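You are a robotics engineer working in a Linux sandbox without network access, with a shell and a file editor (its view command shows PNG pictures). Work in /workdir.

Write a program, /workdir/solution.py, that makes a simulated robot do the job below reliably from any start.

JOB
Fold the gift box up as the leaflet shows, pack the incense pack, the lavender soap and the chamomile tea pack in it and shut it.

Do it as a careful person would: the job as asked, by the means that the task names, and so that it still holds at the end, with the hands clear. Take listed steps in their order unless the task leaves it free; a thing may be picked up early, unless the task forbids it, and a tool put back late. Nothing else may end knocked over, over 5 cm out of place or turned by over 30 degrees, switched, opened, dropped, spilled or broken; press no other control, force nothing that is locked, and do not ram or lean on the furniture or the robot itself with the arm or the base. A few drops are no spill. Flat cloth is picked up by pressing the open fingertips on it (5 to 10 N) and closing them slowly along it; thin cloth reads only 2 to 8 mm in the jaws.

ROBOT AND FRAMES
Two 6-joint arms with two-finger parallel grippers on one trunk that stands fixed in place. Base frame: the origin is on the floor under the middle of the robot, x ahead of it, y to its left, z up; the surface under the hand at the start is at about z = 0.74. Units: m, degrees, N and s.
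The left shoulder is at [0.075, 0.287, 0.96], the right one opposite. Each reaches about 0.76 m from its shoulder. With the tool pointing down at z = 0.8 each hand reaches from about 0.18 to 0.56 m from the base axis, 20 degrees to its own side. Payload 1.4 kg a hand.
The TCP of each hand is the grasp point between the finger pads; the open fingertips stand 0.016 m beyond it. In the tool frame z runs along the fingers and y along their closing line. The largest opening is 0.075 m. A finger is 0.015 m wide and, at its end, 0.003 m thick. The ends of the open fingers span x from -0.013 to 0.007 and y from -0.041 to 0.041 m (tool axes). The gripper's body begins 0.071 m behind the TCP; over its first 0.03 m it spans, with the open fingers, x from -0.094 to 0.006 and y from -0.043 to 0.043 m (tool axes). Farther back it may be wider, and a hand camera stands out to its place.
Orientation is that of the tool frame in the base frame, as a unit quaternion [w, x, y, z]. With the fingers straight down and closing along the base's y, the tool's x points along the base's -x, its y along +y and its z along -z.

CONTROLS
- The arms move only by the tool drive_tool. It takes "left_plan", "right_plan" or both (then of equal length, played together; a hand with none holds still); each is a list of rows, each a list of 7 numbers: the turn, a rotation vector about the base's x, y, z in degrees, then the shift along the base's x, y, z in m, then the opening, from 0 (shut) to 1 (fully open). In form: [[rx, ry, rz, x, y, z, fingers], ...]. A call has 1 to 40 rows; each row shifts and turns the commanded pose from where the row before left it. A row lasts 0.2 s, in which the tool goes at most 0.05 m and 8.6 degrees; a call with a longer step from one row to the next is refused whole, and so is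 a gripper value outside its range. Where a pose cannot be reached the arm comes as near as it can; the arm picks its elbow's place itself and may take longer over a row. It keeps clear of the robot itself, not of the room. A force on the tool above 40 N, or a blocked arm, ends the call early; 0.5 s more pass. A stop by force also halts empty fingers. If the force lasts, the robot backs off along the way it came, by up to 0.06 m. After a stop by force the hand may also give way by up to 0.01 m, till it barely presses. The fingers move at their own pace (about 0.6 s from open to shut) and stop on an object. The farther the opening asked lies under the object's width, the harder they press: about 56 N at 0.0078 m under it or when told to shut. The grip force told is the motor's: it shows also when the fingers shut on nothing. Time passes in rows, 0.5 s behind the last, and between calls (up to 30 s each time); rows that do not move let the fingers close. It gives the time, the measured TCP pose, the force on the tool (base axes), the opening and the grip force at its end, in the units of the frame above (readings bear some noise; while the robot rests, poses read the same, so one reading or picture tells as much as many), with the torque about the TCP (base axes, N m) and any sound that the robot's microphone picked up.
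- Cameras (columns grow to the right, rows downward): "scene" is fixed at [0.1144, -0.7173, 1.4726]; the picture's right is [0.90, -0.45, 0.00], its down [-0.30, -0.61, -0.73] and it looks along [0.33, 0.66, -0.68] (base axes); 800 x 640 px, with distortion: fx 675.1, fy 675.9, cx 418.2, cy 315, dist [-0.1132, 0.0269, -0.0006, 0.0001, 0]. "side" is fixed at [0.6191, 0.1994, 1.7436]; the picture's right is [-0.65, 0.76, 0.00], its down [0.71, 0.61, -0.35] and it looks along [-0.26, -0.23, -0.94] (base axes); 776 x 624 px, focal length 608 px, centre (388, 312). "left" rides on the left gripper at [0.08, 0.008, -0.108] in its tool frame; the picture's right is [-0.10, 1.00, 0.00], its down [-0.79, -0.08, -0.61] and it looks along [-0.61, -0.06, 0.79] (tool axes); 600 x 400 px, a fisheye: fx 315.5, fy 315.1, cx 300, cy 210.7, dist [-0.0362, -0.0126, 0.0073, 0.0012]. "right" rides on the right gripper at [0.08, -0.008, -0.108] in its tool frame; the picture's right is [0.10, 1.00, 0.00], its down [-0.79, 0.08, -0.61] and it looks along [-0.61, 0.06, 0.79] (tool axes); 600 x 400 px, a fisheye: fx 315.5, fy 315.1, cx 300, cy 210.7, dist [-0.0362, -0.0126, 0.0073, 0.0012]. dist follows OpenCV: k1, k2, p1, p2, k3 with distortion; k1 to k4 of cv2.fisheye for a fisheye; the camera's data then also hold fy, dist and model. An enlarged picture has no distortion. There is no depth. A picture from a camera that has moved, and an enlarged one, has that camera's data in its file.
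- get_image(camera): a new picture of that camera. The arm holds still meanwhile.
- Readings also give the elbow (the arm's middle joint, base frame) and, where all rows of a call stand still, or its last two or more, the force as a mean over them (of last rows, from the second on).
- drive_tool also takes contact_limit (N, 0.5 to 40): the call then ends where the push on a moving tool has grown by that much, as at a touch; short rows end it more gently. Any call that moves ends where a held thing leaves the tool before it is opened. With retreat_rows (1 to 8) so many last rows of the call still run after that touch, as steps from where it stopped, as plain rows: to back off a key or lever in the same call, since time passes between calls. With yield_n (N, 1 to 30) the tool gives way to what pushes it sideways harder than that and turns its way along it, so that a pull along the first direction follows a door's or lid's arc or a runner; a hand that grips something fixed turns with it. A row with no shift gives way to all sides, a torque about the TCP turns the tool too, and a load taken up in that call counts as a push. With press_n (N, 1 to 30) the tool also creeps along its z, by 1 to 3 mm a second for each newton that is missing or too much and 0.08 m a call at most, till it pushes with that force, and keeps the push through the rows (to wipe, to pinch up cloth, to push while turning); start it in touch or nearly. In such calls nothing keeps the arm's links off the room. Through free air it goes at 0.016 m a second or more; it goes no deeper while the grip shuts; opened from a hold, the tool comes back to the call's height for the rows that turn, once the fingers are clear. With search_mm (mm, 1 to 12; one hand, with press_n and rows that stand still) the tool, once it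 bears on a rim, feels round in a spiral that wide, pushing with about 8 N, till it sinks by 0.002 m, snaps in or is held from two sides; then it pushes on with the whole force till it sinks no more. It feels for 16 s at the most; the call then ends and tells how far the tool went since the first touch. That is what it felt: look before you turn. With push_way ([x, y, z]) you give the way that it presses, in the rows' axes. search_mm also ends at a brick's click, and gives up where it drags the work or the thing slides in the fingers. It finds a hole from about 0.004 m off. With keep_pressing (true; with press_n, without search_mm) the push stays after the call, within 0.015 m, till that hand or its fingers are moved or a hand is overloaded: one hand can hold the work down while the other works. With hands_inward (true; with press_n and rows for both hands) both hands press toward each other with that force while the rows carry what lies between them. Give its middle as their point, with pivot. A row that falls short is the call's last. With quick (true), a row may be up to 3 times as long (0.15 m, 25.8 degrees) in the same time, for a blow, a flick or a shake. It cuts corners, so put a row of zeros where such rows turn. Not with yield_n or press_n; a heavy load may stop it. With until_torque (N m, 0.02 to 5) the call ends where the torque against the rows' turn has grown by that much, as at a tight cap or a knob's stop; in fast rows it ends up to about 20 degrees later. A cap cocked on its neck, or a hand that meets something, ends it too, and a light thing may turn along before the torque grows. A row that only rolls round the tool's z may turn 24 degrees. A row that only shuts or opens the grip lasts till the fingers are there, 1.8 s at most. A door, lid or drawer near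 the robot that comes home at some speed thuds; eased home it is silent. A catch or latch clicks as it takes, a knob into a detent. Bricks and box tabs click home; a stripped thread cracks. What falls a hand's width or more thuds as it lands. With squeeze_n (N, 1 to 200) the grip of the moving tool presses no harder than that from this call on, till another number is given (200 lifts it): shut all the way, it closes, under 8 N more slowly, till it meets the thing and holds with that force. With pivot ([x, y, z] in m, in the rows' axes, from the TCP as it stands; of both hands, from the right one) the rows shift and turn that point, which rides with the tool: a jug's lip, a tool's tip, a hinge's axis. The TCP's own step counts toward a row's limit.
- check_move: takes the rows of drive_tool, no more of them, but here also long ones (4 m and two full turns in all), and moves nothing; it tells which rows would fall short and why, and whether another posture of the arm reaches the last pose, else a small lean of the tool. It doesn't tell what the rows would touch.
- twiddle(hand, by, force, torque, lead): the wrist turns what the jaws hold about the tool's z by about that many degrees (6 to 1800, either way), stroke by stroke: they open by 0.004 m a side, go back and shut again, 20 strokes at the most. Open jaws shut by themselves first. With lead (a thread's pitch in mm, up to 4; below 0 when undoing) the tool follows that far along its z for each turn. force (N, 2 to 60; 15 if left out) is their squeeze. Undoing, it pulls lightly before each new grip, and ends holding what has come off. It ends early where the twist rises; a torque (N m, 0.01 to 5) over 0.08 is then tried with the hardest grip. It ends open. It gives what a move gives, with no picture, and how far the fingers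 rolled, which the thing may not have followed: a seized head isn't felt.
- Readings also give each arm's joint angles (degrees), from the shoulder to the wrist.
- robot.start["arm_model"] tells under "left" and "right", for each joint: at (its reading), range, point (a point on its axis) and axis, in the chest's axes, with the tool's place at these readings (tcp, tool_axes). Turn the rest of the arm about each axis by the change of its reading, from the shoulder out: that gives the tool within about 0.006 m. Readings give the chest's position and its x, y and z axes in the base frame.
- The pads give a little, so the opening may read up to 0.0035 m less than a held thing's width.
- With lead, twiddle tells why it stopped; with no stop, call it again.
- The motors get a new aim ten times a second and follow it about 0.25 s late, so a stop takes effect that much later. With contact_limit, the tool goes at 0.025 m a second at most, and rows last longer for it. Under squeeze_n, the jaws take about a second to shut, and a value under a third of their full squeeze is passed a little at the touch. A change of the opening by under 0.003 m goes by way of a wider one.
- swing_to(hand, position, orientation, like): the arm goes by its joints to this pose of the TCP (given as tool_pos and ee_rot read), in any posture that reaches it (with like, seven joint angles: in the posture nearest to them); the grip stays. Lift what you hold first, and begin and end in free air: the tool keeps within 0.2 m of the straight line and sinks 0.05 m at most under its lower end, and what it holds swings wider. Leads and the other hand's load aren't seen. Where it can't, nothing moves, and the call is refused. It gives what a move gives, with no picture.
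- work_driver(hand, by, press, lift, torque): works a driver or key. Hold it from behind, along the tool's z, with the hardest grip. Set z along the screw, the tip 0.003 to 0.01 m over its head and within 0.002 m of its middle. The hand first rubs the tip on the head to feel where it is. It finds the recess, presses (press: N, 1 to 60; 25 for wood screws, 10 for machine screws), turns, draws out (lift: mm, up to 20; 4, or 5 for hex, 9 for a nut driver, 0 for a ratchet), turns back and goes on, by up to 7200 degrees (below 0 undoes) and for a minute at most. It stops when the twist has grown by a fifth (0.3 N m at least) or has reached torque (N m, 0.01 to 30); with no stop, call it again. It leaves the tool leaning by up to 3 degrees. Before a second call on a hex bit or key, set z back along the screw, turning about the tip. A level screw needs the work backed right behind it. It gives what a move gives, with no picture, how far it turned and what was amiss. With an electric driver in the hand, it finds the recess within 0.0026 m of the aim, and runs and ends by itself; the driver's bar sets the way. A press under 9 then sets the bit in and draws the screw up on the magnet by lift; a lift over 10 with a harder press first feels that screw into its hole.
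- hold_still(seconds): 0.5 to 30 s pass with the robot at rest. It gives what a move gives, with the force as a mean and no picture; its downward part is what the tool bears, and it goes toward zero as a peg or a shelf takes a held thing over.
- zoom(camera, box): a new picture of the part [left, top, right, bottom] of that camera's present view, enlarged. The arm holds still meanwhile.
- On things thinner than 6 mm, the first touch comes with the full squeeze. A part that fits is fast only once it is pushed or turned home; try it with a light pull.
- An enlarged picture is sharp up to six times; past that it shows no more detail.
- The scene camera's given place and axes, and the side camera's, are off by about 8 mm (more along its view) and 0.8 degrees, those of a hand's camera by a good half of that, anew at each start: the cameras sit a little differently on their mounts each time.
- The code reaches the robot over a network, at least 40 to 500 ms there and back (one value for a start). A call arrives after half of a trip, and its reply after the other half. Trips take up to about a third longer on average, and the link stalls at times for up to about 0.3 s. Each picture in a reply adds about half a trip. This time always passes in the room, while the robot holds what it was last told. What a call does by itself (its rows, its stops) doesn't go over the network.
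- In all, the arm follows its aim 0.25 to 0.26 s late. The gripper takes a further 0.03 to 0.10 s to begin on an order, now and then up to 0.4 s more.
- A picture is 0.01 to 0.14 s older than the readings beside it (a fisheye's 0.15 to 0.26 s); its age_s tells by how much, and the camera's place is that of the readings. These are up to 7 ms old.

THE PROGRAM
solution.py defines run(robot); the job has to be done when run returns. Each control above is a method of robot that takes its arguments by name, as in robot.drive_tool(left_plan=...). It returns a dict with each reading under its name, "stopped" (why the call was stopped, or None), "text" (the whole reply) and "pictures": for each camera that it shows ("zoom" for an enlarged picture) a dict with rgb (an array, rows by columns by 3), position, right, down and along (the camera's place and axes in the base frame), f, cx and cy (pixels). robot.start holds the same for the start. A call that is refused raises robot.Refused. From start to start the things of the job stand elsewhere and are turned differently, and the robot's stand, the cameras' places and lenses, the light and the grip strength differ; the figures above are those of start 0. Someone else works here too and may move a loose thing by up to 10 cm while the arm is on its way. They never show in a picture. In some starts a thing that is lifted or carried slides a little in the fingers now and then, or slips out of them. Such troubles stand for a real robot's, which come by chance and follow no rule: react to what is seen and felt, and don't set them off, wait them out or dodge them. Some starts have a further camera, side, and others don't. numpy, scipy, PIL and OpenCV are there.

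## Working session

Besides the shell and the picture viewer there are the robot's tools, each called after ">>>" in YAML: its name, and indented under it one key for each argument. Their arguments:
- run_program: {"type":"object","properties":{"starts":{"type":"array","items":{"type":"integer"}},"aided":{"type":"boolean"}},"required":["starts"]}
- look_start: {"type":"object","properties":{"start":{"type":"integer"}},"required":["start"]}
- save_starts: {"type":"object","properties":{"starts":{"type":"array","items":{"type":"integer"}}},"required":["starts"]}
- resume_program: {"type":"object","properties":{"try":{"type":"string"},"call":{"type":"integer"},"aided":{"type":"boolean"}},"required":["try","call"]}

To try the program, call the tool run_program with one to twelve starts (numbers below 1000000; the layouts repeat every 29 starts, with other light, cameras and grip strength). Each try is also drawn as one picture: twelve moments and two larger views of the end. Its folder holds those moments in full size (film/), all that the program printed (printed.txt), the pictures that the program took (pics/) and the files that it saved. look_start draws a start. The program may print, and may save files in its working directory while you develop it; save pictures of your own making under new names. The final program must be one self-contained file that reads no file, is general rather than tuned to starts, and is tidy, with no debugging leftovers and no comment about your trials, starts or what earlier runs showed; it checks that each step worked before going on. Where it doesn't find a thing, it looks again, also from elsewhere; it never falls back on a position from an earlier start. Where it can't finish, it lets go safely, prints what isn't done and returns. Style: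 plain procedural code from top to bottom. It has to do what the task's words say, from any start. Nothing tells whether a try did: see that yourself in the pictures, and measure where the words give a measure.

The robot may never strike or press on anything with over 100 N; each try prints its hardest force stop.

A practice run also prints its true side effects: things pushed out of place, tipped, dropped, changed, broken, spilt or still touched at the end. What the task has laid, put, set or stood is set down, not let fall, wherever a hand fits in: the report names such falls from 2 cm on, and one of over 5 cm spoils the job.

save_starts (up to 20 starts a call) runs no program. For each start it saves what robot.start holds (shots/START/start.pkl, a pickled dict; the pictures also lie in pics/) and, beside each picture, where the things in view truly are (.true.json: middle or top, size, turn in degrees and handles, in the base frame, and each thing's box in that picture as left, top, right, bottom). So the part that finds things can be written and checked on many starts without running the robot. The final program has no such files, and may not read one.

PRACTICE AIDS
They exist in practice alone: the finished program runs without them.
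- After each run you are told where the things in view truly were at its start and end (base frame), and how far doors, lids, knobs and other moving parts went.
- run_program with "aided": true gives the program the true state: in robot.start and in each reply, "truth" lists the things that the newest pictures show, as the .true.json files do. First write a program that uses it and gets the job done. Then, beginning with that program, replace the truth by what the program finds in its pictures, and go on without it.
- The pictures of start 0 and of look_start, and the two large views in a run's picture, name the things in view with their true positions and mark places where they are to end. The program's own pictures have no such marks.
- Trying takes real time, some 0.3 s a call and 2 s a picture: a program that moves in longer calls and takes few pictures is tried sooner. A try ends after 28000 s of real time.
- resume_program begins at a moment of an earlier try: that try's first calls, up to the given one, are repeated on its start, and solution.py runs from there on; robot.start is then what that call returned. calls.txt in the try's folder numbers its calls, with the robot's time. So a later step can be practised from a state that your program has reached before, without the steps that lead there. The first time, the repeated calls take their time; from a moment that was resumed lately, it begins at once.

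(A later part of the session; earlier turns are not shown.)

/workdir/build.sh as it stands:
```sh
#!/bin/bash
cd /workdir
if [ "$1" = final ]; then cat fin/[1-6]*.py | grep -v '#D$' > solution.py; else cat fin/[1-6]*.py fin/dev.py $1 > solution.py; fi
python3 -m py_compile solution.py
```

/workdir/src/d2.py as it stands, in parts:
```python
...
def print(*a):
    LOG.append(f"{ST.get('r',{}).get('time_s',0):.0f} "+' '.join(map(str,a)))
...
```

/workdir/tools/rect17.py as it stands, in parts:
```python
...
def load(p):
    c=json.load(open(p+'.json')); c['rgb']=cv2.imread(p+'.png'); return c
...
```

```bash
cd /workdir; cat fin/dev.py | head -70; awk '$0 ~ /^ *(1[89][0-9]|2[0-4][0-9]) /' runs/083_start79/calls.txt | cut -c1-200 | sed -n 1,70p
```

```text
# ---- dev only
import pickle
np.set_printoptions(suppress=True,precision=1,linewidth=200)
SH={'left side':'side-','right side':'side+','left front ear':'ear-','right front ear':'ear+','left back ear':'rear-','right back ear':'rear+','front wall':'front','wall top':'top','inner wall':'inner','back wall':'back','lid':'lid','left lid wing':'wing-','right lid wing':'wing+','lid flap':'flap'}
D=SimpleNamespace(log=[],true={},shown={},things={},views=[],n=0)
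def _note(*a): D.log.append(f"{link.reply.get('time_s',0):.0f} "+' '.join(map(str,a)))
link.note=_note
def _v(v): return ','.join(str(int(round(x))) for x in v)
def _truth(r):
    for t in r.get('truth',[]):
        if 'now' in t and t['name'][9:] in SH:
            n=SH[t['name'][9:]]; D.true[n if link.mirror>0 else n.translate({43:45,45:43})]=t['now']
        elif 'yaw' in t: D.things[t['name']]=t
def _pose(n):
    t=D.things.get(n)
    if t: return np.array(t['centre'])*1000*[1,link.mirror,1],(t['yaw'] if link.mirror>0 else 180-t['yaw'])
def dev_box():
    t=_pose('gift box'); return f"est {_v([*box.origin[:2],heading(box.axes[:,0])])}"+(f" true {_v([*t[0][:2],t[1]])}" if t else '')
def dev_called(r):
    _truth(r); D.n+=1
    if r.get('stopped'): _note('STOP',r['stopped'][:75])
    for l in r['text'].split('\n'):
        if not l.startswith(('stops so far','time_s','left_','right_','chest','left joints','right joints','stopped','picture','scene','taken','left:','right:')) and l.strip(): _note('>>',l[:5]+l[l.find('('):][:110] if 'reach' in l else l[:100])
def _changes():
    ch={k:v for k,v in D.true.items() if abs(v-D.shown.get(k,0))>1.5}; D.shown.update(ch); return ' '.join(f'{k}{v:.0f}' for k,v in ch.items())
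def dev_state(tag,h):
    a=arms[h]; F=box.axes.T@reflection()@link.reply[real(h)+'_force']
    _note(tag,h[0],f"w{a.read.grip:.1f} tip {_v(tip_of(measured(h)))} e {_v(measured(h).p-commanded(h).p)} F {_v(F)} |",_changes())
def dev_view(h,v): D.views.append(dict(h=h,t=link.reply.get('time_s',0),view={k:(np.clip(x,0,255).astype(np.uint8) if k=='rgb' else x) for k,x in vars(v).items() if k not in('colours','evidence','hidden')},mount=arms[h].mount,width=arms[h].read.grip,origin=box.origin,axes=box.axes,angles=dict(box.angles),true=dict(D.true),read=tuple(arms[h].read),pose=_pose('gift box'),q=link.reply[real(h)+'_joint angles'],mirror=link.mirror))
def dev_fit(h,f,free,slack,guesses):
    D.views[-1].update(fit={**vars(f),'angles':dict(f.angles)},free=free,slack=slack,guesses=guesses); R=f.axes@arms[h].mount[1].T; m=measured(h)
    _note(f"look#{len(D.views)-1} {h[0]} n{f.count} b{f.bare:.2f} d {_v(f.eye-R@arms[h].mount[0]-m.p)} t {_v(turn_of(R@m.R.T))} lag {_v(getattr(D,'lag',[0]))}",*[f"{n}{f.angles[n]:.0f}({D.true.get(n,0):.0f})" for n in free or {}],dev_box())
def dev_item(tag,n):
    i=items[n]; t=_pose(n)
    _note(f'item#{len(D.views)-1}',tag,n[:7],i and f"q{i.quality:.2f} at {_v([*i.centre,i.yaw])} inbox {_v(box.axes.T@(i.centre-box.origin))}",i and t and f"err {_v([*(i.centre-t[0]),(i.yaw-t[1]+90)%180-90])}")
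_run=run
def run(robot):
    link.mirror=1; link.reply=robot.start; _truth(robot.start)
    try: _run(robot)
    finally:
        _note('END',D.n,'calls',{k:round(v) for k,v in D.true.items()}); open('log.txt','w').write('\n'.join(D.log)+'\n'); pickle.dump(D.views,open('views.pkl','wb'))
180 284.2 s drive_tool
181 285.6 s drive_tool
182 286.6 s drive_tool
183 287.8 s drive_tool
184 289.4 s drive_tool
185 290.8 s drive_tool
186 294.5 s drive_tool
187 295.6 s hold_still
188 295.7 s get_image
189 297.4 s drive_tool
190 298.5 s drive_tool
191 299.3 s drive_tool
192 300.6 s drive_tool
193 301.7 s drive_tool
194 302.9 s drive_tool
195 304.1 s drive_tool
196 305.3 s drive_tool
197 306.5 s drive_tool
198 317.1 s hold_still
199 320.3 s drive_tool
200 322.3 s drive_tool
201 324.1 s drive_tool
202 325.9 s drive_tool
203 326.9 s hold_still
204 327.0 s get_image
205 329.1 s drive_tool
206 330.5 s drive_tool
207 332.7 s drive_tool
208 333.8 s hold_still
209 333.8 s get_image
210 335.1 s drive_tool
211 336.1 s drive_tool
212 337.1 s drive_tool
213 338.1 s hold_still
214 338.2 s get_image
215 339.5 s drive_tool
216 340.5 s drive_tool
217 341.8 s drive_tool
218 343.2 s drive_tool
219 344.2 s drive_tool
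220 345.2 s drive_tool
221 346.3 s hold_still
222 346.4 s get_image
223 347.6 s drive_tool
224 348.6 s drive_tool
225 349.6 s drive_tool
226 351.0 s drive_tool
227 352.8 s drive_tool
228 356.7 s drive_tool
229 359.3 s drive_tool
230 360.4 s hold_still
231 360.4 s get_image
232 361.7 s drive_tool
233 363.1 s drive_tool
234 364.4 s drive_tool
235 365.9 s drive_tool
236 367.3 s drive_tool
237 368.1 s drive_tool
238 370.6 s drive_tool
239 371.7 s hold_still
240 371.8 s get_image
241 374.0 s drive_tool
242 376.4 s drive_tool
243 377.1 s drive_tool
244 378.3 s drive_tool
245 379.5 s drive_tool
246 380.7 s drive_tool
247 381.9 s drive_tool
248 383.1 s drive_tool
249 384.3 s drive_tool
```

```bash
cd /workdir; cat > w/x_find.py <<'E'

_co=carry_out
def carry_out(title,*a):
    if title.startswith('clear'): raise SystemExit_()
    return _co(title,*a)
class SystemExit_(Exception): pass
_r2=run
def run(robot):
    try: _r2(robot)
    except SystemExit_: pass
E
./build.sh w/x_find.py; python3 - <<'E'
import pickle,glob,json
for s in range(29):
    f=glob.glob(f'/workdir/shots/{s}/pics/*scene.true.json')+glob.glob(f'/workdir/shots/{s}/*scene.true.json')
    if not f: print(s,'none'); continue
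    t=json.load(open(f[0])); t=t if isinstance(t,list) else t.get('things',t)
    for x in t:
        if x['name']=='gift box': print(s,x.get('centre',x.get('middle')),x.get('yaw'))
E
```

```text
0 [0.364, -0.056, 0.741] 33.0
1 [0.319, -0.168, 0.741] 20.0
2 [0.264, -0.024, 0.741] 17.0
3 [0.325, -0.016, 0.741] -16.0
4 [0.412, -0.119, 0.741] -22.0
5 [0.361, -0.039, 0.741] 6.0
6 [0.309, -0.069, 0.741] 22.0
7 [0.43, -0.194, 0.741] 16.0
8 [0.466, -0.063, 0.741] 0.0
9 [0.417, -0.185, 0.741] 21.0
10 [0.324, -0.172, 0.741] -29.0
11 [0.332, -0.084, 0.741] 17.0
12 [0.454, -0.124, 0.741] 23.0
13 [0.481, -0.05, 0.741] 163.0
14 [0.376, -0.025, 0.741] 38.0
15 [0.399, -0.129, 0.741] 33.0
16 [0.312, -0.115, 0.741] 15.0
17 [0.437, -0.092, 0.741] 13.0
18 [0.306, -0.067, 0.741] -17.0
19 [0.299, -0.202, 0.741] -7.0
20 [0.321, -0.186, 0.741] 9.0
21 [0.376, -0.166, 0.741] 5.0
22 [0.458, -0.212, 0.741] 12.0
23 [0.269, -0.062, 0.741] 2.0
24 [0.45, -0.08, 0.741] -17.0
25 [0.403, -0.077, 0.741] 18.0
26 [0.385, -0.208, 0.741] -9.0
27 [0.345, -0.106, 0.741] -6.0
28 [0.346, -0.13, 0.741] 3.0
```

>>> run_program:
  starts: [2,6,23,3,18,19,0,14,10,22,1,4]
  aided: true

```text
start 2: the program ran to its end; ended at 95 s after 64 calls; force stops 0; side effects: none; picture: runs/084_start2/film.png
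truly, at the start (base frame, m): gift box middle [0.264, -0.024, 0.741], turned 17.0 degrees; incense pack middle [0.617, -0.342, 0.75], turned 22.0 degrees; gift box inside top [0.263, -0.023, 0.743], turned 17.0 degrees; lavender soap middle [0.484, 0.299, 0.75], turned -2.0 degrees; chamomile tea pack middle [0.359, 0.354, 0.75], turned -130.0 degrees; gift box front wall middle [0.295, -0.125, 0.741], turned to -0.0 degrees (shut 90.0, open 0.0); gift box wall top middle [0.304, -0.151, 0.741], turned to -0.0 degrees (shut 90.0, open 0.0); gift box left side middle [0.153, -0.059, 0.741], turned to 0.0 degrees (shut 90.0, open 0.0); gift box left front ear middle [0.186, -0.161, 0.741], turned to -0.0 degrees (shut 90.0, open 0.0); gift box inner wall middle [0.312, -0.177, 0.741], turned to -0.0 degrees (shut 90.0, open 0.0); gift box right side middle [0.374, 0.01, 0.741], turned to 0.0 degrees (shut 90.0, open 0.0); gift box right front ear middle [0.406, -0.092, 0.741], turned to -0.0 degrees (shut 90.0, open 0.0); gift box back wall middle [0.232, 0.077, 0.741], turned to -0.0 degrees (shut 90.0, open 0.0); gift box left back ear middle [0.122, 0.042, 0.741], turned to 0.0 degrees (shut 90.0, open 0.0); gift box right back ear middle [0.343, 0.111, 0.741], turned to 0.0 degrees (shut 90.0, open 0.0); gift box lid middle [0.202, 0.173, 0.741], turned to -0.0 degrees (shut 90.0, open 0.0)
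truly, at the end (base frame, m): gift box middle [0.264, -0.024, 0.741], turned 17.0 degrees; incense pack middle [0.617, -0.342, 0.75], turned 22.0 degrees; gift box inside top [0.263, -0.023, 0.743], turned 17.0 degrees; lavender soap middle [0.484, 0.299, 0.75], turned -2.0 degrees; chamomile tea pack middle [0.359, 0.354, 0.75], turned -130.0 degrees; gift box right lid wing middle [0.302, 0.207, 0.741], turned to 0.0 degrees (shut 90.0, open 0.0); gift box lid flap middle [0.173, 0.264, 0.741], turned to 0.0 degrees (shut 90.0, open 0.0); gift box inner wall middle [0.312, -0.177, 0.741], turned to -0.0 degrees (shut 90.0, open 0.0); gift box lid middle [0.202, 0.173, 0.741], turned to -0.0 degrees (shut 90.0, open 0.0); gift box wall top middle [0.304, -0.151, 0.741], turned to -0.0 degrees (shut 90.0, open 0.0); gift box left front ear middle [0.186, -0.161, 0.741], turned to -0.0 degrees (shut 90.0, open 0.0); gift box front wall middle [0.295, -0.125, 0.741], turned to -0.0 degrees (shut 90.0, open 0.0); gift box right back ear middle [0.343, 0.111, 0.741], turned to 0.0 degrees (shut 90.0, open 0.0); gift box back wall middle [0.232, 0.077, 0.741], turned to -0.0 degrees (shut 90.0, open 0.0); gift box right front ear middle [0.406, -0.092, 0.741], turned to -0.0 degrees (shut 90.0, open 0.0); gift box left side middle [0.153, -0.059, 0.741], turned to 0.0 degrees (shut 90.0, open 0.0)
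truly, parts that move: gift box front wall turns from 90 (shut) to 0 (open) degrees: -0 at the start, -0 to -0 on the way, -0 at the end; gift box wall top turns from 90 (shut) to 0 (open) degrees: -0 at the start, -0 to -0 on the way, -0 at the end; gift box left side turns from 90 (shut) to 0 (open) degrees: 0 at the start, 0 to 0 on the way, 0 at the end; gift box left front ear turns from 90 (shut) to 0 (open) degrees: -0 at the start, -0 to -0 on the way, -0 at the end; gift box inner wall turns from 90 (shut) to 0 (open) degrees: -0 at the start, -0 to -0 on the way, -0 at the end; gift box right side turns from 90 (shut) to 0 (open) degrees: 0 at the start, 0 to 0 on the way, 0 at the end; gift box right front ear turns from 90 (shut) to 0 (open) degrees: -0 at the start, -0 to -0 on the way, -0 at the end; gift box back wall turns from 90 (shut) to 0 (open) degrees: -0 at the start, -0 to -0 on the way, -0 at the end

start 6: the program ran to its end; ended at 95 s after 64 calls; force stops 0; side effects: none; picture: runs/084_start6/film.png
truly, at the start (base frame, m): gift box middle [0.309, -0.069, 0.741], turned 22.0 degrees; incense pack middle [0.638, -0.322, 0.75], turned 168.0 degrees; gift box inside top [0.309, -0.067, 0.743], turned 22.0 degrees; lavender soap middle [0.229, 0.347, 0.75], turned -73.0 degrees; chamomile tea pack middle [0.466, 0.374, 0.75], turned -74.0 degrees; gift box front wall middle [0.35, -0.166, 0.741], turned to -0.0 degrees (shut 90.0, open 0.0); gift box wall top middle [0.36, -0.192, 0.741], turned to -0.0 degrees (shut 90.0, open 0.0); gift box right side middle [0.416, -0.024, 0.741], turned to 0.0 degrees (shut 90.0, open 0.0); gift box left side middle [0.203, -0.113, 0.741], turned to 0.0 degrees (shut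 90.0, open 0.0); gift box inner wall middle [0.371, -0.217, 0.741], turned to 0.0 degrees (shut 90.0, open 0.0); gift box back wall middle [0.269, 0.029, 0.741], turned to -0.0 degrees (shut 90.0, open 0.0); gift box right front ear middle [0.457, -0.124, 0.741], turned to -0.0 degrees (shut 90.0, open 0.0); gift box right lid wing middle [0.327, 0.165, 0.741], turned to 0.0 degrees (shut 90.0, open 0.0); gift box left front ear middle [0.244, -0.212, 0.741], turned to -0.0 degrees (shut 90.0, open 0.0); gift box lid middle [0.231, 0.122, 0.741], turned to 0.0 degrees (shut 90.0, open 0.0); gift box right back ear middle [0.376, 0.073, 0.741], turned to 0.0 degrees (shut 90.0, open 0.0)
truly, at the end (base frame, m): gift box middle [0.309, -0.069, 0.741], turned 22.0 degrees; incense pack middle [0.638, -0.322, 0.75], turned 168.0 degrees; gift box inside top [0.309, -0.067, 0.743], turned 22.0 degrees; lavender soap middle [0.229, 0.347, 0.75], turned -73.0 degrees; chamomile tea pack middle [0.466, 0.374, 0.75], turned -74.0 degrees; gift box left front ear middle [0.244, -0.212, 0.741], turned to -0.0 degrees (shut 90.0, open 0.0); gift box inner wall middle [0.371, -0.217, 0.741], turned to 0.0 degrees (shut 90.0, open 0.0); gift box lid flap middle [0.194, 0.211, 0.741], turned to 0.0 degrees (shut 90.0, open 0.0); gift box wall top middle [0.36, -0.192, 0.741], turned to -0.0 degrees (shut 90.0, open 0.0); gift box right lid wing middle [0.327, 0.165, 0.741], turned to 0.0 degrees (shut 90.0, open 0.0); gift box front wall middle [0.35, -0.166, 0.741], turned to -0.0 degrees (shut 90.0, open 0.0); gift box lid middle [0.231, 0.122, 0.741], turned to 0.0 degrees (shut 90.0, open 0.0); gift box left side middle [0.203, -0.113, 0.741], turned to 0.0 degrees (shut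 90.0, open 0.0); gift box right front ear middle [0.457, -0.124, 0.741], turned to -0.0 degrees (shut 90.0, open 0.0); gift box right back ear middle [0.376, 0.073, 0.741], turned to 0.0 degrees (shut 90.0, open 0.0); gift box left lid wing middle [0.132, 0.085, 0.741], turned to 0.0 degrees (shut 90.0, open 0.0)
truly, parts that move: gift box front wall turns from 90 (shut) to 0 (open) degrees: -0 at the start, -0 to -0 on the way, -0 at the end; gift box wall top turns from 90 (shut) to 0 (open) degrees: -0 at the start, -0 to -0 on the way, -0 at the end; gift box right side turns from 90 (shut) to 0 (open) degrees: 0 at the start, 0 to 0 on the way, 0 at the end; gift box left side turns from 90 (shut) to 0 (open) degrees: 0 at the start, 0 to 0 on the way, 0 at the end; gift box inner wall turns from 90 (shut) to 0 (open) degrees: 0 at the start, 0 to 0 on the way, 0 at the end; gift box back wall turns from 90 (shut) to 0 (open) degrees: -0 at the start, -0 to -0 on the way, -0 at the end; gift box right front ear turns from 90 (shut) to 0 (open) degrees: -0 at the start, -0 to -0 on the way, -0 at the end; gift box right lid wing turns from 90 (shut) to 0 (open) degrees: 0 at the start, 0 to 0 on the way, 0 at the end

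start 23: the program ran to its end; ended at 97 s after 64 calls; force stops 0; side effects: none; picture: runs/084_start23/film.png
truly, at the start (base frame, m): gift box middle [0.269, -0.062, 0.741], turned 2.0 degrees; incense pack middle [0.452, -0.314, 0.75], turned -166.0 degrees; gift box inside top [0.269, -0.06, 0.743], turned 2.0 degrees; lavender soap middle [0.555, 0.333, 0.75], turned 156.0 degrees; chamomile tea pack middle [0.348, 0.349, 0.75], turned 85.0 degrees; gift box right lid wing middle [0.368, 0.15, 0.741], turned to 0.0 degrees (shut 90.0, open 0.0); gift box right side middle [0.385, -0.059, 0.741], turned to 0.0 degrees (shut 90.0, open 0.0); gift box front wall middle [0.272, -0.168, 0.741], turned to -0.0 degrees (shut 90.0, open 0.0); gift box right front ear middle [0.387, -0.166, 0.741], turned to -0.0 degrees (shut 90.0, open 0.0); gift box wall top middle [0.273, -0.195, 0.741], turned to -0.0 degrees (shut 90.0, open 0.0); gift box lid middle [0.263, 0.144, 0.741], turned to 0.0 degrees (shut 90.0, open 0.0); gift box lid flap middle [0.26, 0.24, 0.741], turned to 0.0 degrees (shut 90.0, open 0.0); gift box inner wall middle [0.273, -0.222, 0.741], turned to 0.0 degrees (shut 90.0, open 0.0); gift box back wall middle [0.266, 0.044, 0.741], turned to -0.0 degrees (shut 90.0, open 0.0); gift box right back ear middle [0.381, 0.046, 0.741], turned to 0.0 degrees (shut 90.0, open 0.0); gift box left side middle [0.153, -0.065, 0.741], turned to 0.0 degrees (shut 90.0, open 0.0)
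truly, at the end (base frame, m): gift box middle [0.269, -0.062, 0.741], turned 2.0 degrees; incense pack middle [0.452, -0.314, 0.75], turned -166.0 degrees; gift box inside top [0.269, -0.06, 0.743], turned 2.0 degrees; lavender soap middle [0.555, 0.333, 0.75], turned 156.0 degrees; chamomile tea pack middle [0.348, 0.349, 0.75], turned 85.0 degrees; gift box lid flap middle [0.26, 0.24, 0.741], turned to 0.0 degrees (shut 90.0, open 0.0); gift box inner wall middle [0.273, -0.222, 0.741], turned to 0.0 degrees (shut 90.0, open 0.0); gift box wall top middle [0.273, -0.195, 0.741], turned to -0.0 degrees (shut 90.0, open 0.0); gift box front wall middle [0.272, -0.168, 0.741], turned to -0.0 degrees (shut 90.0, open 0.0); gift box lid middle [0.263, 0.144, 0.741], turned to 0.0 degrees (shut 90.0, open 0.0); gift box right front ear middle [0.387, -0.166, 0.741], turned to -0.0 degrees (shut 90.0, open 0.0); gift box right lid wing middle [0.368, 0.15, 0.741], turned to 0.0 degrees (shut 90.0, open 0.0); gift box left front ear middle [0.156, -0.173, 0.741], turned to -0.0 degrees (shut 90.0, open 0.0); gift box left lid wing middle [0.158, 0.144, 0.741], turned to 0.0 degrees (shut 90.0, open 0.0); gift box right side middle [0.385, -0.059, 0.741], turned to 0.0 degrees (shut 90.0, open 0.0); gift box back wall middle [0.266, 0.044, 0.741], turned to -0.0 degrees (shut 90.0, open 0.0)
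truly, parts that move: gift box right lid wing turns from 90 (shut) to 0 (open) degrees: 0 at the start, 0 to 0 on the way, 0 at the end; gift box right side turns from 90 (shut) to 0 (open) degrees: 0 at the start, 0 to 0 on the way, 0 at the end; gift box front wall turns from 90 (shut) to 0 (open) degrees: -0 at the start, -0 to -0 on the way, -0 at the end; gift box right front ear turns from 90 (shut) to 0 (open) degrees: -0 at the start, -0 to -0 on the way, -0 at the end; gift box wall top turns from 90 (shut) to 0 (open) degrees: -0 at the start, -0 to -0 on the way, -0 at the end; gift box lid turns from 90 (shut) to 0 (open) degrees: 0 at the start, 0 to 0 on the way, 0 at the end; gift box lid flap turns from 90 (shut) to 0 (open) degrees: 0 at the start, 0 to 0 on the way, 0 at the end; gift box inner wall turns from 90 (shut) to 0 (open) degrees: 0 at the start, 0 to 0 on the way, 0 at the end

start 3: the program ran to its end; ended at 97 s after 64 calls; force stops 0; side effects: none; picture: runs/084_start3/film.png
truly, at the start (base frame, m): gift box middle [0.325, -0.016, 0.741], turned -16.0 degrees; incense pack middle [0.434, -0.3, 0.75], turned 123.0 degrees; gift box inside top [0.325, -0.014, 0.743], turned -16.0 degrees; lavender soap middle [0.629, 0.373, 0.75], turned 83.0 degrees; chamomile tea pack middle [0.529, 0.24, 0.75], turned -53.0 degrees; gift box front wall middle [0.295, -0.118, 0.741], turned to -0.0 degrees (shut 90.0, open 0.0); gift box wall top middle [0.288, -0.144, 0.741], turned to -0.0 degrees (shut 90.0, open 0.0); gift box inner wall middle [0.28, -0.17, 0.741], turned to 0.0 degrees (shut 90.0, open 0.0); gift box right front ear middle [0.406, -0.151, 0.741], turned to -0.0 degrees (shut 90.0, open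 0.0); gift box right side middle [0.436, -0.048, 0.741], turned to 0.0 degrees (shut 90.0, open 0.0); gift box left front ear middle [0.184, -0.087, 0.741], turned to -0.0 degrees (shut 90.0, open 0.0); gift box left side middle [0.214, 0.016, 0.741], turned to 0.0 degrees (shut 90.0, open 0.0); gift box back wall middle [0.354, 0.086, 0.741], turned to -0.0 degrees (shut 90.0, open 0.0); gift box right back ear middle [0.465, 0.053, 0.741], turned to 0.0 degrees (shut 90.0, open 0.0); gift box left back ear middle [0.243, 0.117, 0.741], turned to 0.0 degrees (shut 90.0, open 0.0); gift box lid middle [0.382, 0.182, 0.741], turned to 0.0 degrees (shut 90.0, open 0.0)
truly, at the end (base frame, m): gift box middle [0.325, -0.016, 0.741], turned -16.0 degrees; incense pack middle [0.434, -0.3, 0.75], turned 123.0 degrees; gift box inside top [0.325, -0.014, 0.743], turned -16.0 degrees; lavender soap middle [0.629, 0.373, 0.75], turned 83.0 degrees; chamomile tea pack middle [0.529, 0.24, 0.75], turned -53.0 degrees; gift box left lid wing middle [0.281, 0.214, 0.741], turned to 0.0 degrees (shut 90.0, open 0.0); gift box lid flap middle [0.408, 0.275, 0.741], turned to 0.0 degrees (shut 90.0, open 0.0); gift box inner wall middle [0.28, -0.17, 0.741], turned to 0.0 degrees (shut 90.0, open 0.0); gift box lid middle [0.382, 0.182, 0.741], turned to 0.0 degrees (shut 90.0, open 0.0); gift box wall top middle [0.288, -0.144, 0.741], turned to -0.0 degrees (shut 90.0, open 0.0); gift box left back ear middle [0.243, 0.117, 0.741], turned to 0.0 degrees (shut 90.0, open 0.0); gift box front wall middle [0.295, -0.118, 0.741], turned to -0.0 degrees (shut 90.0, open 0.0); gift box right front ear middle [0.406, -0.151, 0.741], turned to -0.0 degrees (shut 90.0, open 0.0);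 gift box back wall middle [0.354, 0.086, 0.741], turned to -0.0 degrees (shut 90.0, open 0.0); gift box right lid wing middle [0.484, 0.156, 0.741], turned to 0.0 degrees (shut 90.0, open 0.0); gift box left front ear middle [0.184, -0.087, 0.741], turned to -0.0 degrees (shut 90.0, open 0.0)
truly, parts that move: gift box front wall turns from 90 (shut) to 0 (open) degrees: -0 at the start, -0 to -0 on the way, -0 at the end; gift box wall top turns from 90 (shut) to 0 (open) degrees: -0 at the start, -0 to -0 on the way, -0 at the end; gift box inner wall turns from 90 (shut) to 0 (open) degrees: 0 at the start, 0 to 0 on the way, 0 at the end; gift box right front ear turns from 90 (shut) to 0 (open) degrees: -0 at the start, -0 to -0 on the way, -0 at the end; gift box right side turns from 90 (shut) to 0 (open) degrees: 0 at the start, 0 to 0 on the way, 0 at the end; gift box left front ear turns from 90 (shut) to 0 (open) degrees: -0 at the start, -0 to -0 on the way, -0 at the end; gift box left side turns from 90 (shut) to 0 (open) degrees: 0 at the start, 0 to 0 on the way, 0 at the end; gift box back wall turns from 90 (shut) to 0 (open) degrees: -0 at the start, -0 to -0 on the way, -0 at the end

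start 18: the program ran to its end; ended at 115 s after 64 calls; force stops 0; side effects: none; picture: runs/084_start18/film.png
truly, at the start (base frame, m): gift box middle [0.306, -0.067, 0.741], turned -17.0 degrees; incense pack middle [0.473, -0.315, 0.75], turned 50.0 degrees; gift box inside top [0.307, -0.065, 0.743], turned -17.0 degrees; lavender soap middle [0.669, 0.239, 0.75], turned -59.0 degrees; chamomile tea pack middle [0.517, 0.336, 0.75], turned 136.0 degrees; gift box front wall middle [0.275, -0.168, 0.741], turned to -0.0 degrees (shut 90.0, open 0.0); gift box wall top middle [0.267, -0.194, 0.741], turned to -0.0 degrees (shut 90.0, open 0.0); gift box inner wall middle [0.259, -0.22, 0.741], turned to 0.0 degrees (shut 90.0, open 0.0); gift box right front ear middle [0.385, -0.203, 0.741], turned to -0.0 degrees (shut 90.0, open 0.0); gift box right side middle [0.417, -0.101, 0.741], turned to 0.0 degrees (shut 90.0, open 0.0); gift box left front ear middle [0.164, -0.136, 0.741], turned to -0.0 degrees (shut 90.0, open 0.0); gift box left side middle [0.195, -0.033, 0.741], turned to 0.0 degrees (shut 90.0, open 0.0); gift box back wall middle [0.337, 0.034, 0.741], turned to -0.0 degrees (shut 90.0, open 0.0); gift box right back ear middle [0.447, 0.0, 0.741], turned to 0.0 degrees (shut 90.0, open 0.0); gift box left back ear middle [0.227, 0.068, 0.741], turned to 0.0 degrees (shut 90.0, open 0.0); gift box lid middle [0.367, 0.131, 0.741], turned to 0.0 degrees (shut 90.0, open 0.0)
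truly, at the end (base frame, m): gift box middle [0.306, -0.067, 0.741], turned -17.0 degrees; incense pack middle [0.473, -0.315, 0.75], turned 50.0 degrees; gift box inside top [0.307, -0.065, 0.743], turned -17.0 degrees; lavender soap middle [0.669, 0.239, 0.75], turned -59.0 degrees; chamomile tea pack middle [0.517, 0.336, 0.75], turned 136.0 degrees; gift box inner wall middle [0.259, -0.22, 0.741], turned to 0.0 degrees (shut 90.0, open 0.0); gift box wall top middle [0.267, -0.194, 0.741], turned to -0.0 degrees (shut 90.0, open 0.0); gift box lid flap middle [0.395, 0.222, 0.741], turned to 0.0 degrees (shut 90.0, open 0.0); gift box front wall middle [0.275, -0.168, 0.741], turned to -0.0 degrees (shut 90.0, open 0.0); gift box right front ear middle [0.385, -0.203, 0.741], turned to -0.0 degrees (shut 90.0, open 0.0); gift box left lid wing middle [0.267, 0.164, 0.741], turned to 0.0 degrees (shut 90.0, open 0.0); gift box lid middle [0.367, 0.131, 0.741], turned to 0.0 degrees (shut 90.0, open 0.0); gift box left front ear middle [0.164, -0.136, 0.741], turned to -0.0 degrees (shut 90.0, open 0.0); gift box right side middle [0.417, -0.101, 0.741], turned to 0.0 degrees (shut 90.0, open 0.0); gift box left back ear middle [0.227, 0.068, 0.741], turned to 0.0 degrees (shut 90.0, open 0.0); gift box right lid wing middle [0.468, 0.103, 0.741], turned to 0.0 degrees (shut 90.0, open 0.0)
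truly, parts that move: gift box front wall turns from 90 (shut) to 0 (open) degrees: -0 at the start, -0 to -0 on the way, -0 at the end; gift box wall top turns from 90 (shut) to 0 (open) degrees: -0 at the start, -0 to -0 on the way, -0 at the end; gift box inner wall turns from 90 (shut) to 0 (open) degrees: 0 at the start, 0 to 0 on the way, 0 at the end; gift box right front ear turns from 90 (shut) to 0 (open) degrees: -0 at the start, -0 to -0 on the way, -0 at the end; gift box right side turns from 90 (shut) to 0 (open) degrees: 0 at the start, 0 to 0 on the way, 0 at the end; gift box left front ear turns from 90 (shut) to 0 (open) degrees: -0 at the start, -0 to -0 on the way, -0 at the end; gift box left side turns from 90 (shut) to 0 (open) degrees: 0 at the start, 0 to 0 on the way, 0 at the end; gift box back wall turns from 90 (shut) to 0 (open) degrees: -0 at the start, -0 to -0 on the way, -0 at the end

start 19: the program ran to its end; ended at 122 s after 64 calls; force stops 0; side effects: none; picture: runs/084_start19/film.png
truly, at the start (base frame, m): gift box middle [0.299, -0.202, 0.741], turned -7.0 degrees; incense pack middle [0.407, -0.483, 0.75], turned -87.0 degrees; gift box inside top [0.299, -0.2, 0.743], turned -7.0 degrees; lavender soap middle [0.55, -0.018, 0.75], turned -85.0 degrees; chamomile tea pack middle [0.399, 0.216, 0.75], turned 176.0 degrees; gift box right front ear middle [0.4, -0.323, 0.741], turned to -0.0 degrees (shut 90.0, open 0.0); gift box inner wall middle [0.279, -0.361, 0.741], turned to 0.0 degrees (shut 90.0, open 0.0); gift box wall top middle [0.283, -0.334, 0.741], turned to -0.0 degrees (shut 90.0, open 0.0); gift box front wall middle [0.286, -0.307, 0.741], turned to -0.0 degrees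 (shut 90.0, open 0.0); gift box lid middle [0.324, 0.003, 0.741], turned to 0.0 degrees (shut 90.0, open 0.0); gift box left lid wing middle [0.22, 0.019, 0.741], turned to 0.0 degrees (shut 90.0, open 0.0); gift box back wall middle [0.312, -0.097, 0.741], turned to -0.0 degrees (shut 90.0, open 0.0); gift box lid flap middle [0.335, 0.098, 0.741], turned to 0.0 degrees (shut 90.0, open 0.0); gift box left back ear middle [0.197, -0.083, 0.741], turned to 0.0 degrees (shut 90.0, open 0.0); gift box right side middle [0.414, -0.216, 0.741], turned to 0.0 degrees (shut 90.0, open 0.0); gift box right lid wing middle [0.429, -0.007, 0.741], turned to 0.0 degrees (shut 90.0, open 0.0)
truly, at the end (base frame, m): gift box middle [0.299, -0.202, 0.741], turned -7.0 degrees; incense pack middle [0.407, -0.483, 0.75], turned -87.0 degrees; gift box inside top [0.299, -0.2, 0.743], turned -7.0 degrees; lavender soap middle [0.55, -0.018, 0.75], turned -85.0 degrees; chamomile tea pack middle [0.399, 0.216, 0.75], turned 176.0 degrees; gift box wall top middle [0.283, -0.334, 0.741], turned to -0.0 degrees (shut 90.0, open 0.0); gift box front wall middle [0.286, -0.307, 0.741], turned to -0.0 degrees (shut 90.0, open 0.0); gift box inner wall middle [0.279, -0.361, 0.741], turned to 0.0 degrees (shut 90.0, open 0.0); gift box right front ear middle [0.4, -0.323, 0.741], turned to -0.0 degrees (shut 90.0, open 0.0); gift box left front ear middle [0.171, -0.294, 0.741], turned to -0.0 degrees (shut 90.0, open 0.0); gift box right side middle [0.414, -0.216, 0.741], turned to 0.0 degrees (shut 90.0, open 0.0); gift box left side middle [0.184, -0.188, 0.741], turned to 0.0 degrees (shut 90.0, open 0.0); gift box lid flap middle [0.335, 0.098, 0.741], turned to 0.0 degrees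 (shut 90.0, open 0.0); gift box back wall middle [0.312, -0.097, 0.741], turned to -0.0 degrees (shut 90.0, open 0.0); gift box right back ear middle [0.426, -0.111, 0.741], turned to 0.0 degrees (shut 90.0, open 0.0); gift box left back ear middle [0.197, -0.083, 0.741], turned to 0.0 degrees (shut 90.0, open 0.0)
truly, parts that move: gift box right front ear turns from 90 (shut) to 0 (open) degrees: -0 at the start, -0 to -0 on the way, -0 at the end; gift box inner wall turns from 90 (shut) to 0 (open) degrees: 0 at the start, 0 to 0 on the way, 0 at the end; gift box wall top turns from 90 (shut) to 0 (open) degrees: -0 at the start, -0 to -0 on the way, -0 at the end; gift box front wall turns from 90 (shut) to 0 (open) degrees: -0 at the start, -0 to -0 on the way, -0 at the end; gift box lid turns from 90 (shut) to 0 (open) degrees: 0 at the start, 0 to 0 on the way, 0 at the end; gift box left lid wing turns from 90 (shut) to 0 (open) degrees: 0 at the start, 0 to 0 on the way, 0 at the end; gift box back wall turns from 90 (shut) to 0 (open) degrees: -0 at the start, -0 to -0 on the way, -0 at the end; gift box lid flap turns from 90 (shut) to 0 (open) degrees: 0 at the start, 0 to 0 on the way, 0 at the end

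start 0: the program ran to its end; ended at 106 s after 64 calls; force stops 0; side effects: none; picture: runs/084_start0/film.png
truly, at the start (base frame, m): gift box middle [0.364, -0.056, 0.741], turned 33.0 degrees; incense pack middle [0.469, -0.406, 0.75], turned 24.0 degrees; gift box inside top [0.363, -0.055, 0.743], turned 33.0 degrees; lavender soap middle [0.507, 0.303, 0.75], turned 108.0 degrees; chamomile tea pack middle [0.577, 0.122, 0.75], turned -52.0 degrees; gift box left side middle [0.267, -0.119, 0.741], turned to 0.0 degrees (shut 90.0, open 0.0); gift box left front ear middle [0.325, -0.209, 0.741], turned to -0.0 degrees (shut 90.0, open 0.0); gift box front wall middle [0.421, -0.145, 0.741], turned to -0.0 degrees (shut 90.0, open 0.0); gift box left back ear middle [0.21, -0.03, 0.741], turned to 0.0 degrees (shut 90.0, open 0.0); gift box wall top middle [0.436, -0.168, 0.741], turned to -0.0 degrees (shut 90.0, open 0.0); gift box back wall middle [0.306, 0.033, 0.741], turned to -0.0 degrees (shut 90.0, open 0.0); gift box inner wall middle [0.451, -0.191, 0.741], turned to 0.0 degrees (shut 90.0, open 0.0); gift box lid middle [0.252, 0.117, 0.741], turned to 0.0 degrees (shut 90.0, open 0.0); gift box left lid wing middle [0.162, 0.063, 0.741], turned to 0.0 degrees (shut 90.0, open 0.0); gift box lid flap middle [0.2, 0.198, 0.741], turned to 0.0 degrees (shut 90.0, open 0.0); gift box right side middle [0.461, 0.007, 0.741], turned to 0.0 degrees (shut 90.0, open 0.0)
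truly, at the end (base frame, m): gift box middle [0.364, -0.056, 0.741], turned 33.0 degrees; incense pack middle [0.469, -0.406, 0.75], turned 24.0 degrees; gift box inside top [0.363, -0.055, 0.743], turned 33.0 degrees; lavender soap middle [0.507, 0.303, 0.75], turned 108.0 degrees; chamomile tea pack middle [0.577, 0.122, 0.75], turned -52.0 degrees; gift box left front ear middle [0.325, -0.209, 0.741], turned to -0.0 degrees (shut 90.0, open 0.0); gift box lid flap middle [0.2, 0.198, 0.741], turned to 0.0 degrees (shut 90.0, open 0.0); gift box right lid wing middle [0.339, 0.177, 0.741], turned to 0.0 degrees (shut 90.0, open 0.0); gift box left side middle [0.267, -0.119, 0.741], turned to 0.0 degrees (shut 90.0, open 0.0); gift box lid middle [0.252, 0.117, 0.741], turned to 0.0 degrees (shut 90.0, open 0.0); gift box inner wall middle [0.451, -0.191, 0.741], turned to 0.0 degrees (shut 90.0, open 0.0); gift box wall top middle [0.436, -0.168, 0.741], turned to -0.0 degrees (shut 90.0, open 0.0); gift box front wall middle [0.421, -0.145, 0.741], turned to -0.0 degrees (shut 90.0, open 0.0); gift box right back ear middle [0.404, 0.095, 0.741], turned to 0.0 degrees (shut 90.0, open 0.0); gift box left lid wing middle [0.162, 0.063, 0.741], turned to 0.0 degrees (shut 90.0, open 0.0); gift box back wall middle [0.306, 0.033, 0.741], turned to -0.0 degrees (shut 90.0, open 0.0)
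truly, parts that move: gift box left side turns from 90 (shut) to 0 (open) degrees: 0 at the start, 0 to 0 on the way, 0 at the end; gift box left front ear turns from 90 (shut) to 0 (open) degrees: -0 at the start, -0 to -0 on the way, -0 at the end; gift box front wall turns from 90 (shut) to 0 (open) degrees: -0 at the start, -0 to -0 on the way, -0 at the end; gift box left back ear turns from 90 (shut) to 0 (open) degrees: 0 at the start, 0 to 0 on the way, 0 at the end; gift box wall top turns from 90 (shut) to 0 (open) degrees: -0 at the start, -0 to -0 on the way, -0 at the end; gift box back wall turns from 90 (shut) to 0 (open) degrees: -0 at the start, -0 to -0 on the way, -0 at the end; gift box inner wall turns from 90 (shut) to 0 (open) degrees: 0 at the start, 0 to 0 on the way, 0 at the end; gift box lid turns from 90 (shut) to 0 (open) degrees: 0 at the start, 0 to 0 on the way, 0 at the end

start 14: the program ran to its end; ended at 108 s after 64 calls; force stops 0; side effects: none; picture: runs/084_start14/film.png
truly, at the start (base frame, m): gift box middle [0.376, -0.025, 0.741], turned 38.0 degrees; incense pack middle [0.407, -0.29, 0.75], turned -155.0 degrees; gift box inside top [0.375, -0.023, 0.743], turned 38.0 degrees; lavender soap middle [0.623, 0.206, 0.75], turned -23.0 degrees; chamomile tea pack middle [0.477, 0.365, 0.75], turned -57.0 degrees; gift box left side middle [0.285, -0.096, 0.741], turned to 0.0 degrees (shut 90.0, open 0.0); gift box left front ear middle [0.352, -0.18, 0.741], turned to -0.0 degrees (shut 90.0, open 0.0); gift box front wall middle [0.441, -0.108, 0.741], turned to -0.0 degrees (shut 90.0, open 0.0); gift box lid middle [0.248, 0.137, 0.741], turned to -0.0 degrees (shut 90.0, open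 0.0); gift box wall top middle [0.458, -0.129, 0.741], turned to -0.0 degrees (shut 90.0, open 0.0); gift box left back ear middle [0.22, -0.014, 0.741], turned to 0.0 degrees (shut 90.0, open 0.0); gift box right lid wing middle [0.329, 0.205, 0.741], turned to 0.0 degrees (shut 90.0, open 0.0); gift box back wall middle [0.31, 0.058, 0.741], turned to -0.0 degrees (shut 90.0, open 0.0); gift box right back ear middle [0.401, 0.13, 0.741], turned to 0.0 degrees (shut 90.0, open 0.0); gift box inner wall middle [0.475, -0.15, 0.741], turned to -0.0 degrees (shut 90.0, open 0.0); gift box lid flap middle [0.188, 0.213, 0.741], turned to 0.0 degrees (shut 90.0, open 0.0)
truly, at the end (base frame, m): gift box middle [0.376, -0.025, 0.741], turned 38.0 degrees; incense pack middle [0.407, -0.29, 0.75], turned -155.0 degrees; gift box inside top [0.375, -0.023, 0.743], turned 38.0 degrees; lavender soap middle [0.623, 0.206, 0.75], turned -23.0 degrees; chamomile tea pack middle [0.477, 0.365, 0.75], turned -57.0 degrees; gift box right lid wing middle [0.329, 0.205, 0.741], turned to 0.0 degrees (shut 90.0, open 0.0); gift box lid flap middle [0.188, 0.213, 0.741], turned to 0.0 degrees (shut 90.0, open 0.0); gift box left front ear middle [0.352, -0.18, 0.741], turned to -0.0 degrees (shut 90.0, open 0.0); gift box lid middle [0.248, 0.137, 0.741], turned to -0.0 degrees (shut 90.0, open 0.0); gift box right back ear middle [0.401, 0.13, 0.741], turned to 0.0 degrees (shut 90.0, open 0.0); gift box left side middle [0.285, -0.096, 0.741], turned to 0.0 degrees (shut 90.0, open 0.0); gift box inner wall middle [0.475, -0.15, 0.741], turned to -0.0 degrees (shut 90.0, open 0.0); gift box wall top middle [0.458, -0.129, 0.741], turned to -0.0 degrees (shut 90.0, open 0.0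); gift box front wall middle [0.441, -0.108, 0.741], turned to -0.0 degrees (shut 90.0, open 0.0); gift box back wall middle [0.31, 0.058, 0.741], turned to -0.0 degrees (shut 90.0, open 0.0); gift box left lid wing middle [0.163, 0.074, 0.741], turned to 0.0 degrees (shut 90.0, open 0.0)
truly, parts that move: gift box left side turns from 90 (shut) to 0 (open) degrees: 0 at the start, 0 to 0 on the way, 0 at the end; gift box left front ear turns from 90 (shut) to 0 (open) degrees: -0 at the start, -0 to -0 on the way, -0 at the end; gift box front wall turns from 90 (shut) to 0 (open) degrees: -0 at the start, -0 to -0 on the way, -0 at the end; gift box lid turns from 90 (shut) to 0 (open) degrees: -0 at the start, -0 to -0 on the way, -0 at the end; gift box wall top turns from 90 (shut) to 0 (open) degrees: -0 at the start, -0 to -0 on the way, -0 at the end; gift box left back ear turns from 90 (shut) to 0 (open) degrees: 0 at the start, 0 to 0 on the way, 0 at the end; gift box right lid wing turns from 90 (shut) to 0 (open) degrees: 0 at the start, 0 to 0 on the way, 0 at the end; gift box back wall turns from 90 (shut) to 0 (open) degrees: -0 at the start, -0 to -0 on the way, -0 at the end

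start 10: the program ran to its end; ended at 94 s after 64 calls; force stops 0; side effects: none; picture: runs/084_start10/film.png
truly, at the start (base frame, m): gift box middle [0.324, -0.172, 0.741], turned -29.0 degrees; incense pack middle [0.411, -0.492, 0.75], turned -139.0 degrees; gift box inside top [0.325, -0.171, 0.743], turned -29.0 degrees; lavender soap middle [0.524, 0.14, 0.75], turned -47.0 degrees; chamomile tea pack middle [0.401, 0.219, 0.75], turned 104.0 degrees; gift box left back ear middle [0.275, -0.024, 0.741], turned to 0.0 degrees (shut 90.0, open 0.0); gift box left lid wing middle [0.335, 0.062, 0.741], turned to 0.0 degrees (shut 90.0, open 0.0); gift box back wall middle [0.376, -0.08, 0.741], turned to -0.0 degrees (shut 90.0, open 0.0); gift box lid middle [0.425, 0.008, 0.741], turned to 0.0 degrees (shut 90.0, open 0.0); gift box left side middle [0.223, -0.115, 0.741], turned to 0.0 degrees (shut 90.0, open 0.0); gift box front wall middle [0.272, -0.264, 0.741], turned to -0.0 degrees (shut 90.0, open 0.0); gift box wall top middle [0.259, -0.288, 0.741], turned to -0.0 degrees (shut 90.0, open 0.0); gift box inner wall middle [0.246, -0.312, 0.741], turned to 0.0 degrees (shut 90.0, open 0.0); gift box right front ear middle [0.372, -0.322, 0.741], turned to -0.0 degrees (shut 90.0, open 0.0); gift box lid flap middle [0.472, 0.092, 0.741], turned to 0.0 degrees (shut 90.0, open 0.0); gift box right side middle [0.425, -0.229, 0.741], turned to 0.0 degrees (shut 90.0, open 0.0)
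truly, at the end (base frame, m): gift box middle [0.324, -0.172, 0.741], turned -29.0 degrees; incense pack middle [0.411, -0.492, 0.75], turned -139.0 degrees; gift box inside top [0.325, -0.171, 0.743], turned -29.0 degrees; lavender soap middle [0.524, 0.14, 0.75], turned -47.0 degrees; chamomile tea pack middle [0.401, 0.219, 0.75], turned 104.0 degrees; gift box inner wall middle [0.246, -0.312, 0.741], turned to 0.0 degrees (shut 90.0, open 0.0); gift box wall top middle [0.259, -0.288, 0.741], turned to -0.0 degrees (shut 90.0, open 0.0); gift box front wall middle [0.272, -0.264, 0.741], turned to -0.0 degrees (shut 90.0, open 0.0); gift box right front ear middle [0.372, -0.322, 0.741], turned to -0.0 degrees (shut 90.0, open 0.0); gift box left front ear middle [0.171, -0.209, 0.741], turned to -0.0 degrees (shut 90.0, open 0.0); gift box right side middle [0.425, -0.229, 0.741], turned to 0.0 degrees (shut 90.0, open 0.0); gift box left side middle [0.223, -0.115, 0.741], turned to 0.0 degrees (shut 90.0, open 0.0); gift box back wall middle [0.376, -0.08, 0.741], turned to -0.0 degrees (shut 90.0, open 0.0); gift box right back ear middle [0.476, -0.137, 0.741], turned to 0.0 degrees (shut 90.0, open 0.0); gift box left lid wing middle [0.335, 0.062, 0.741], turned to 0.0 degrees (shut 90.0, open 0.0); gift box lid flap middle [0.472, 0.092, 0.741], turned to 0.0 degrees (shut 90.0, open 0.0)
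truly, parts that move: gift box left back ear turns from 90 (shut) to 0 (open) degrees: 0 at the start, 0 to 0 on the way, 0 at the end; gift box left lid wing turns from 90 (shut) to 0 (open) degrees: 0 at the start, 0 to 0 on the way, 0 at the end; gift box back wall turns from 90 (shut) to 0 (open) degrees: -0 at the start, -0 to -0 on the way, -0 at the end; gift box lid turns from 90 (shut) to 0 (open) degrees: 0 at the start, 0 to 0 on the way, 0 at the end; gift box left side turns from 90 (shut) to 0 (open) degrees: 0 at the start, 0 to 0 on the way, 0 at the end; gift box front wall turns from 90 (shut) to 0 (open) degrees: -0 at the start, -0 to -0 on the way, -0 at the end; gift box wall top turns from 90 (shut) to 0 (open) degrees: -0 at the start, -0 to -0 on the way, -0 at the end; gift box inner wall turns from 90 (shut) to 0 (open) degrees: 0 at the start, 0 to 0 on the way, 0 at the end

start 22: the program ran to its end; ended at 99 s after 65 calls; force stops 0; side effects: none; picture: runs/084_start22/film.png
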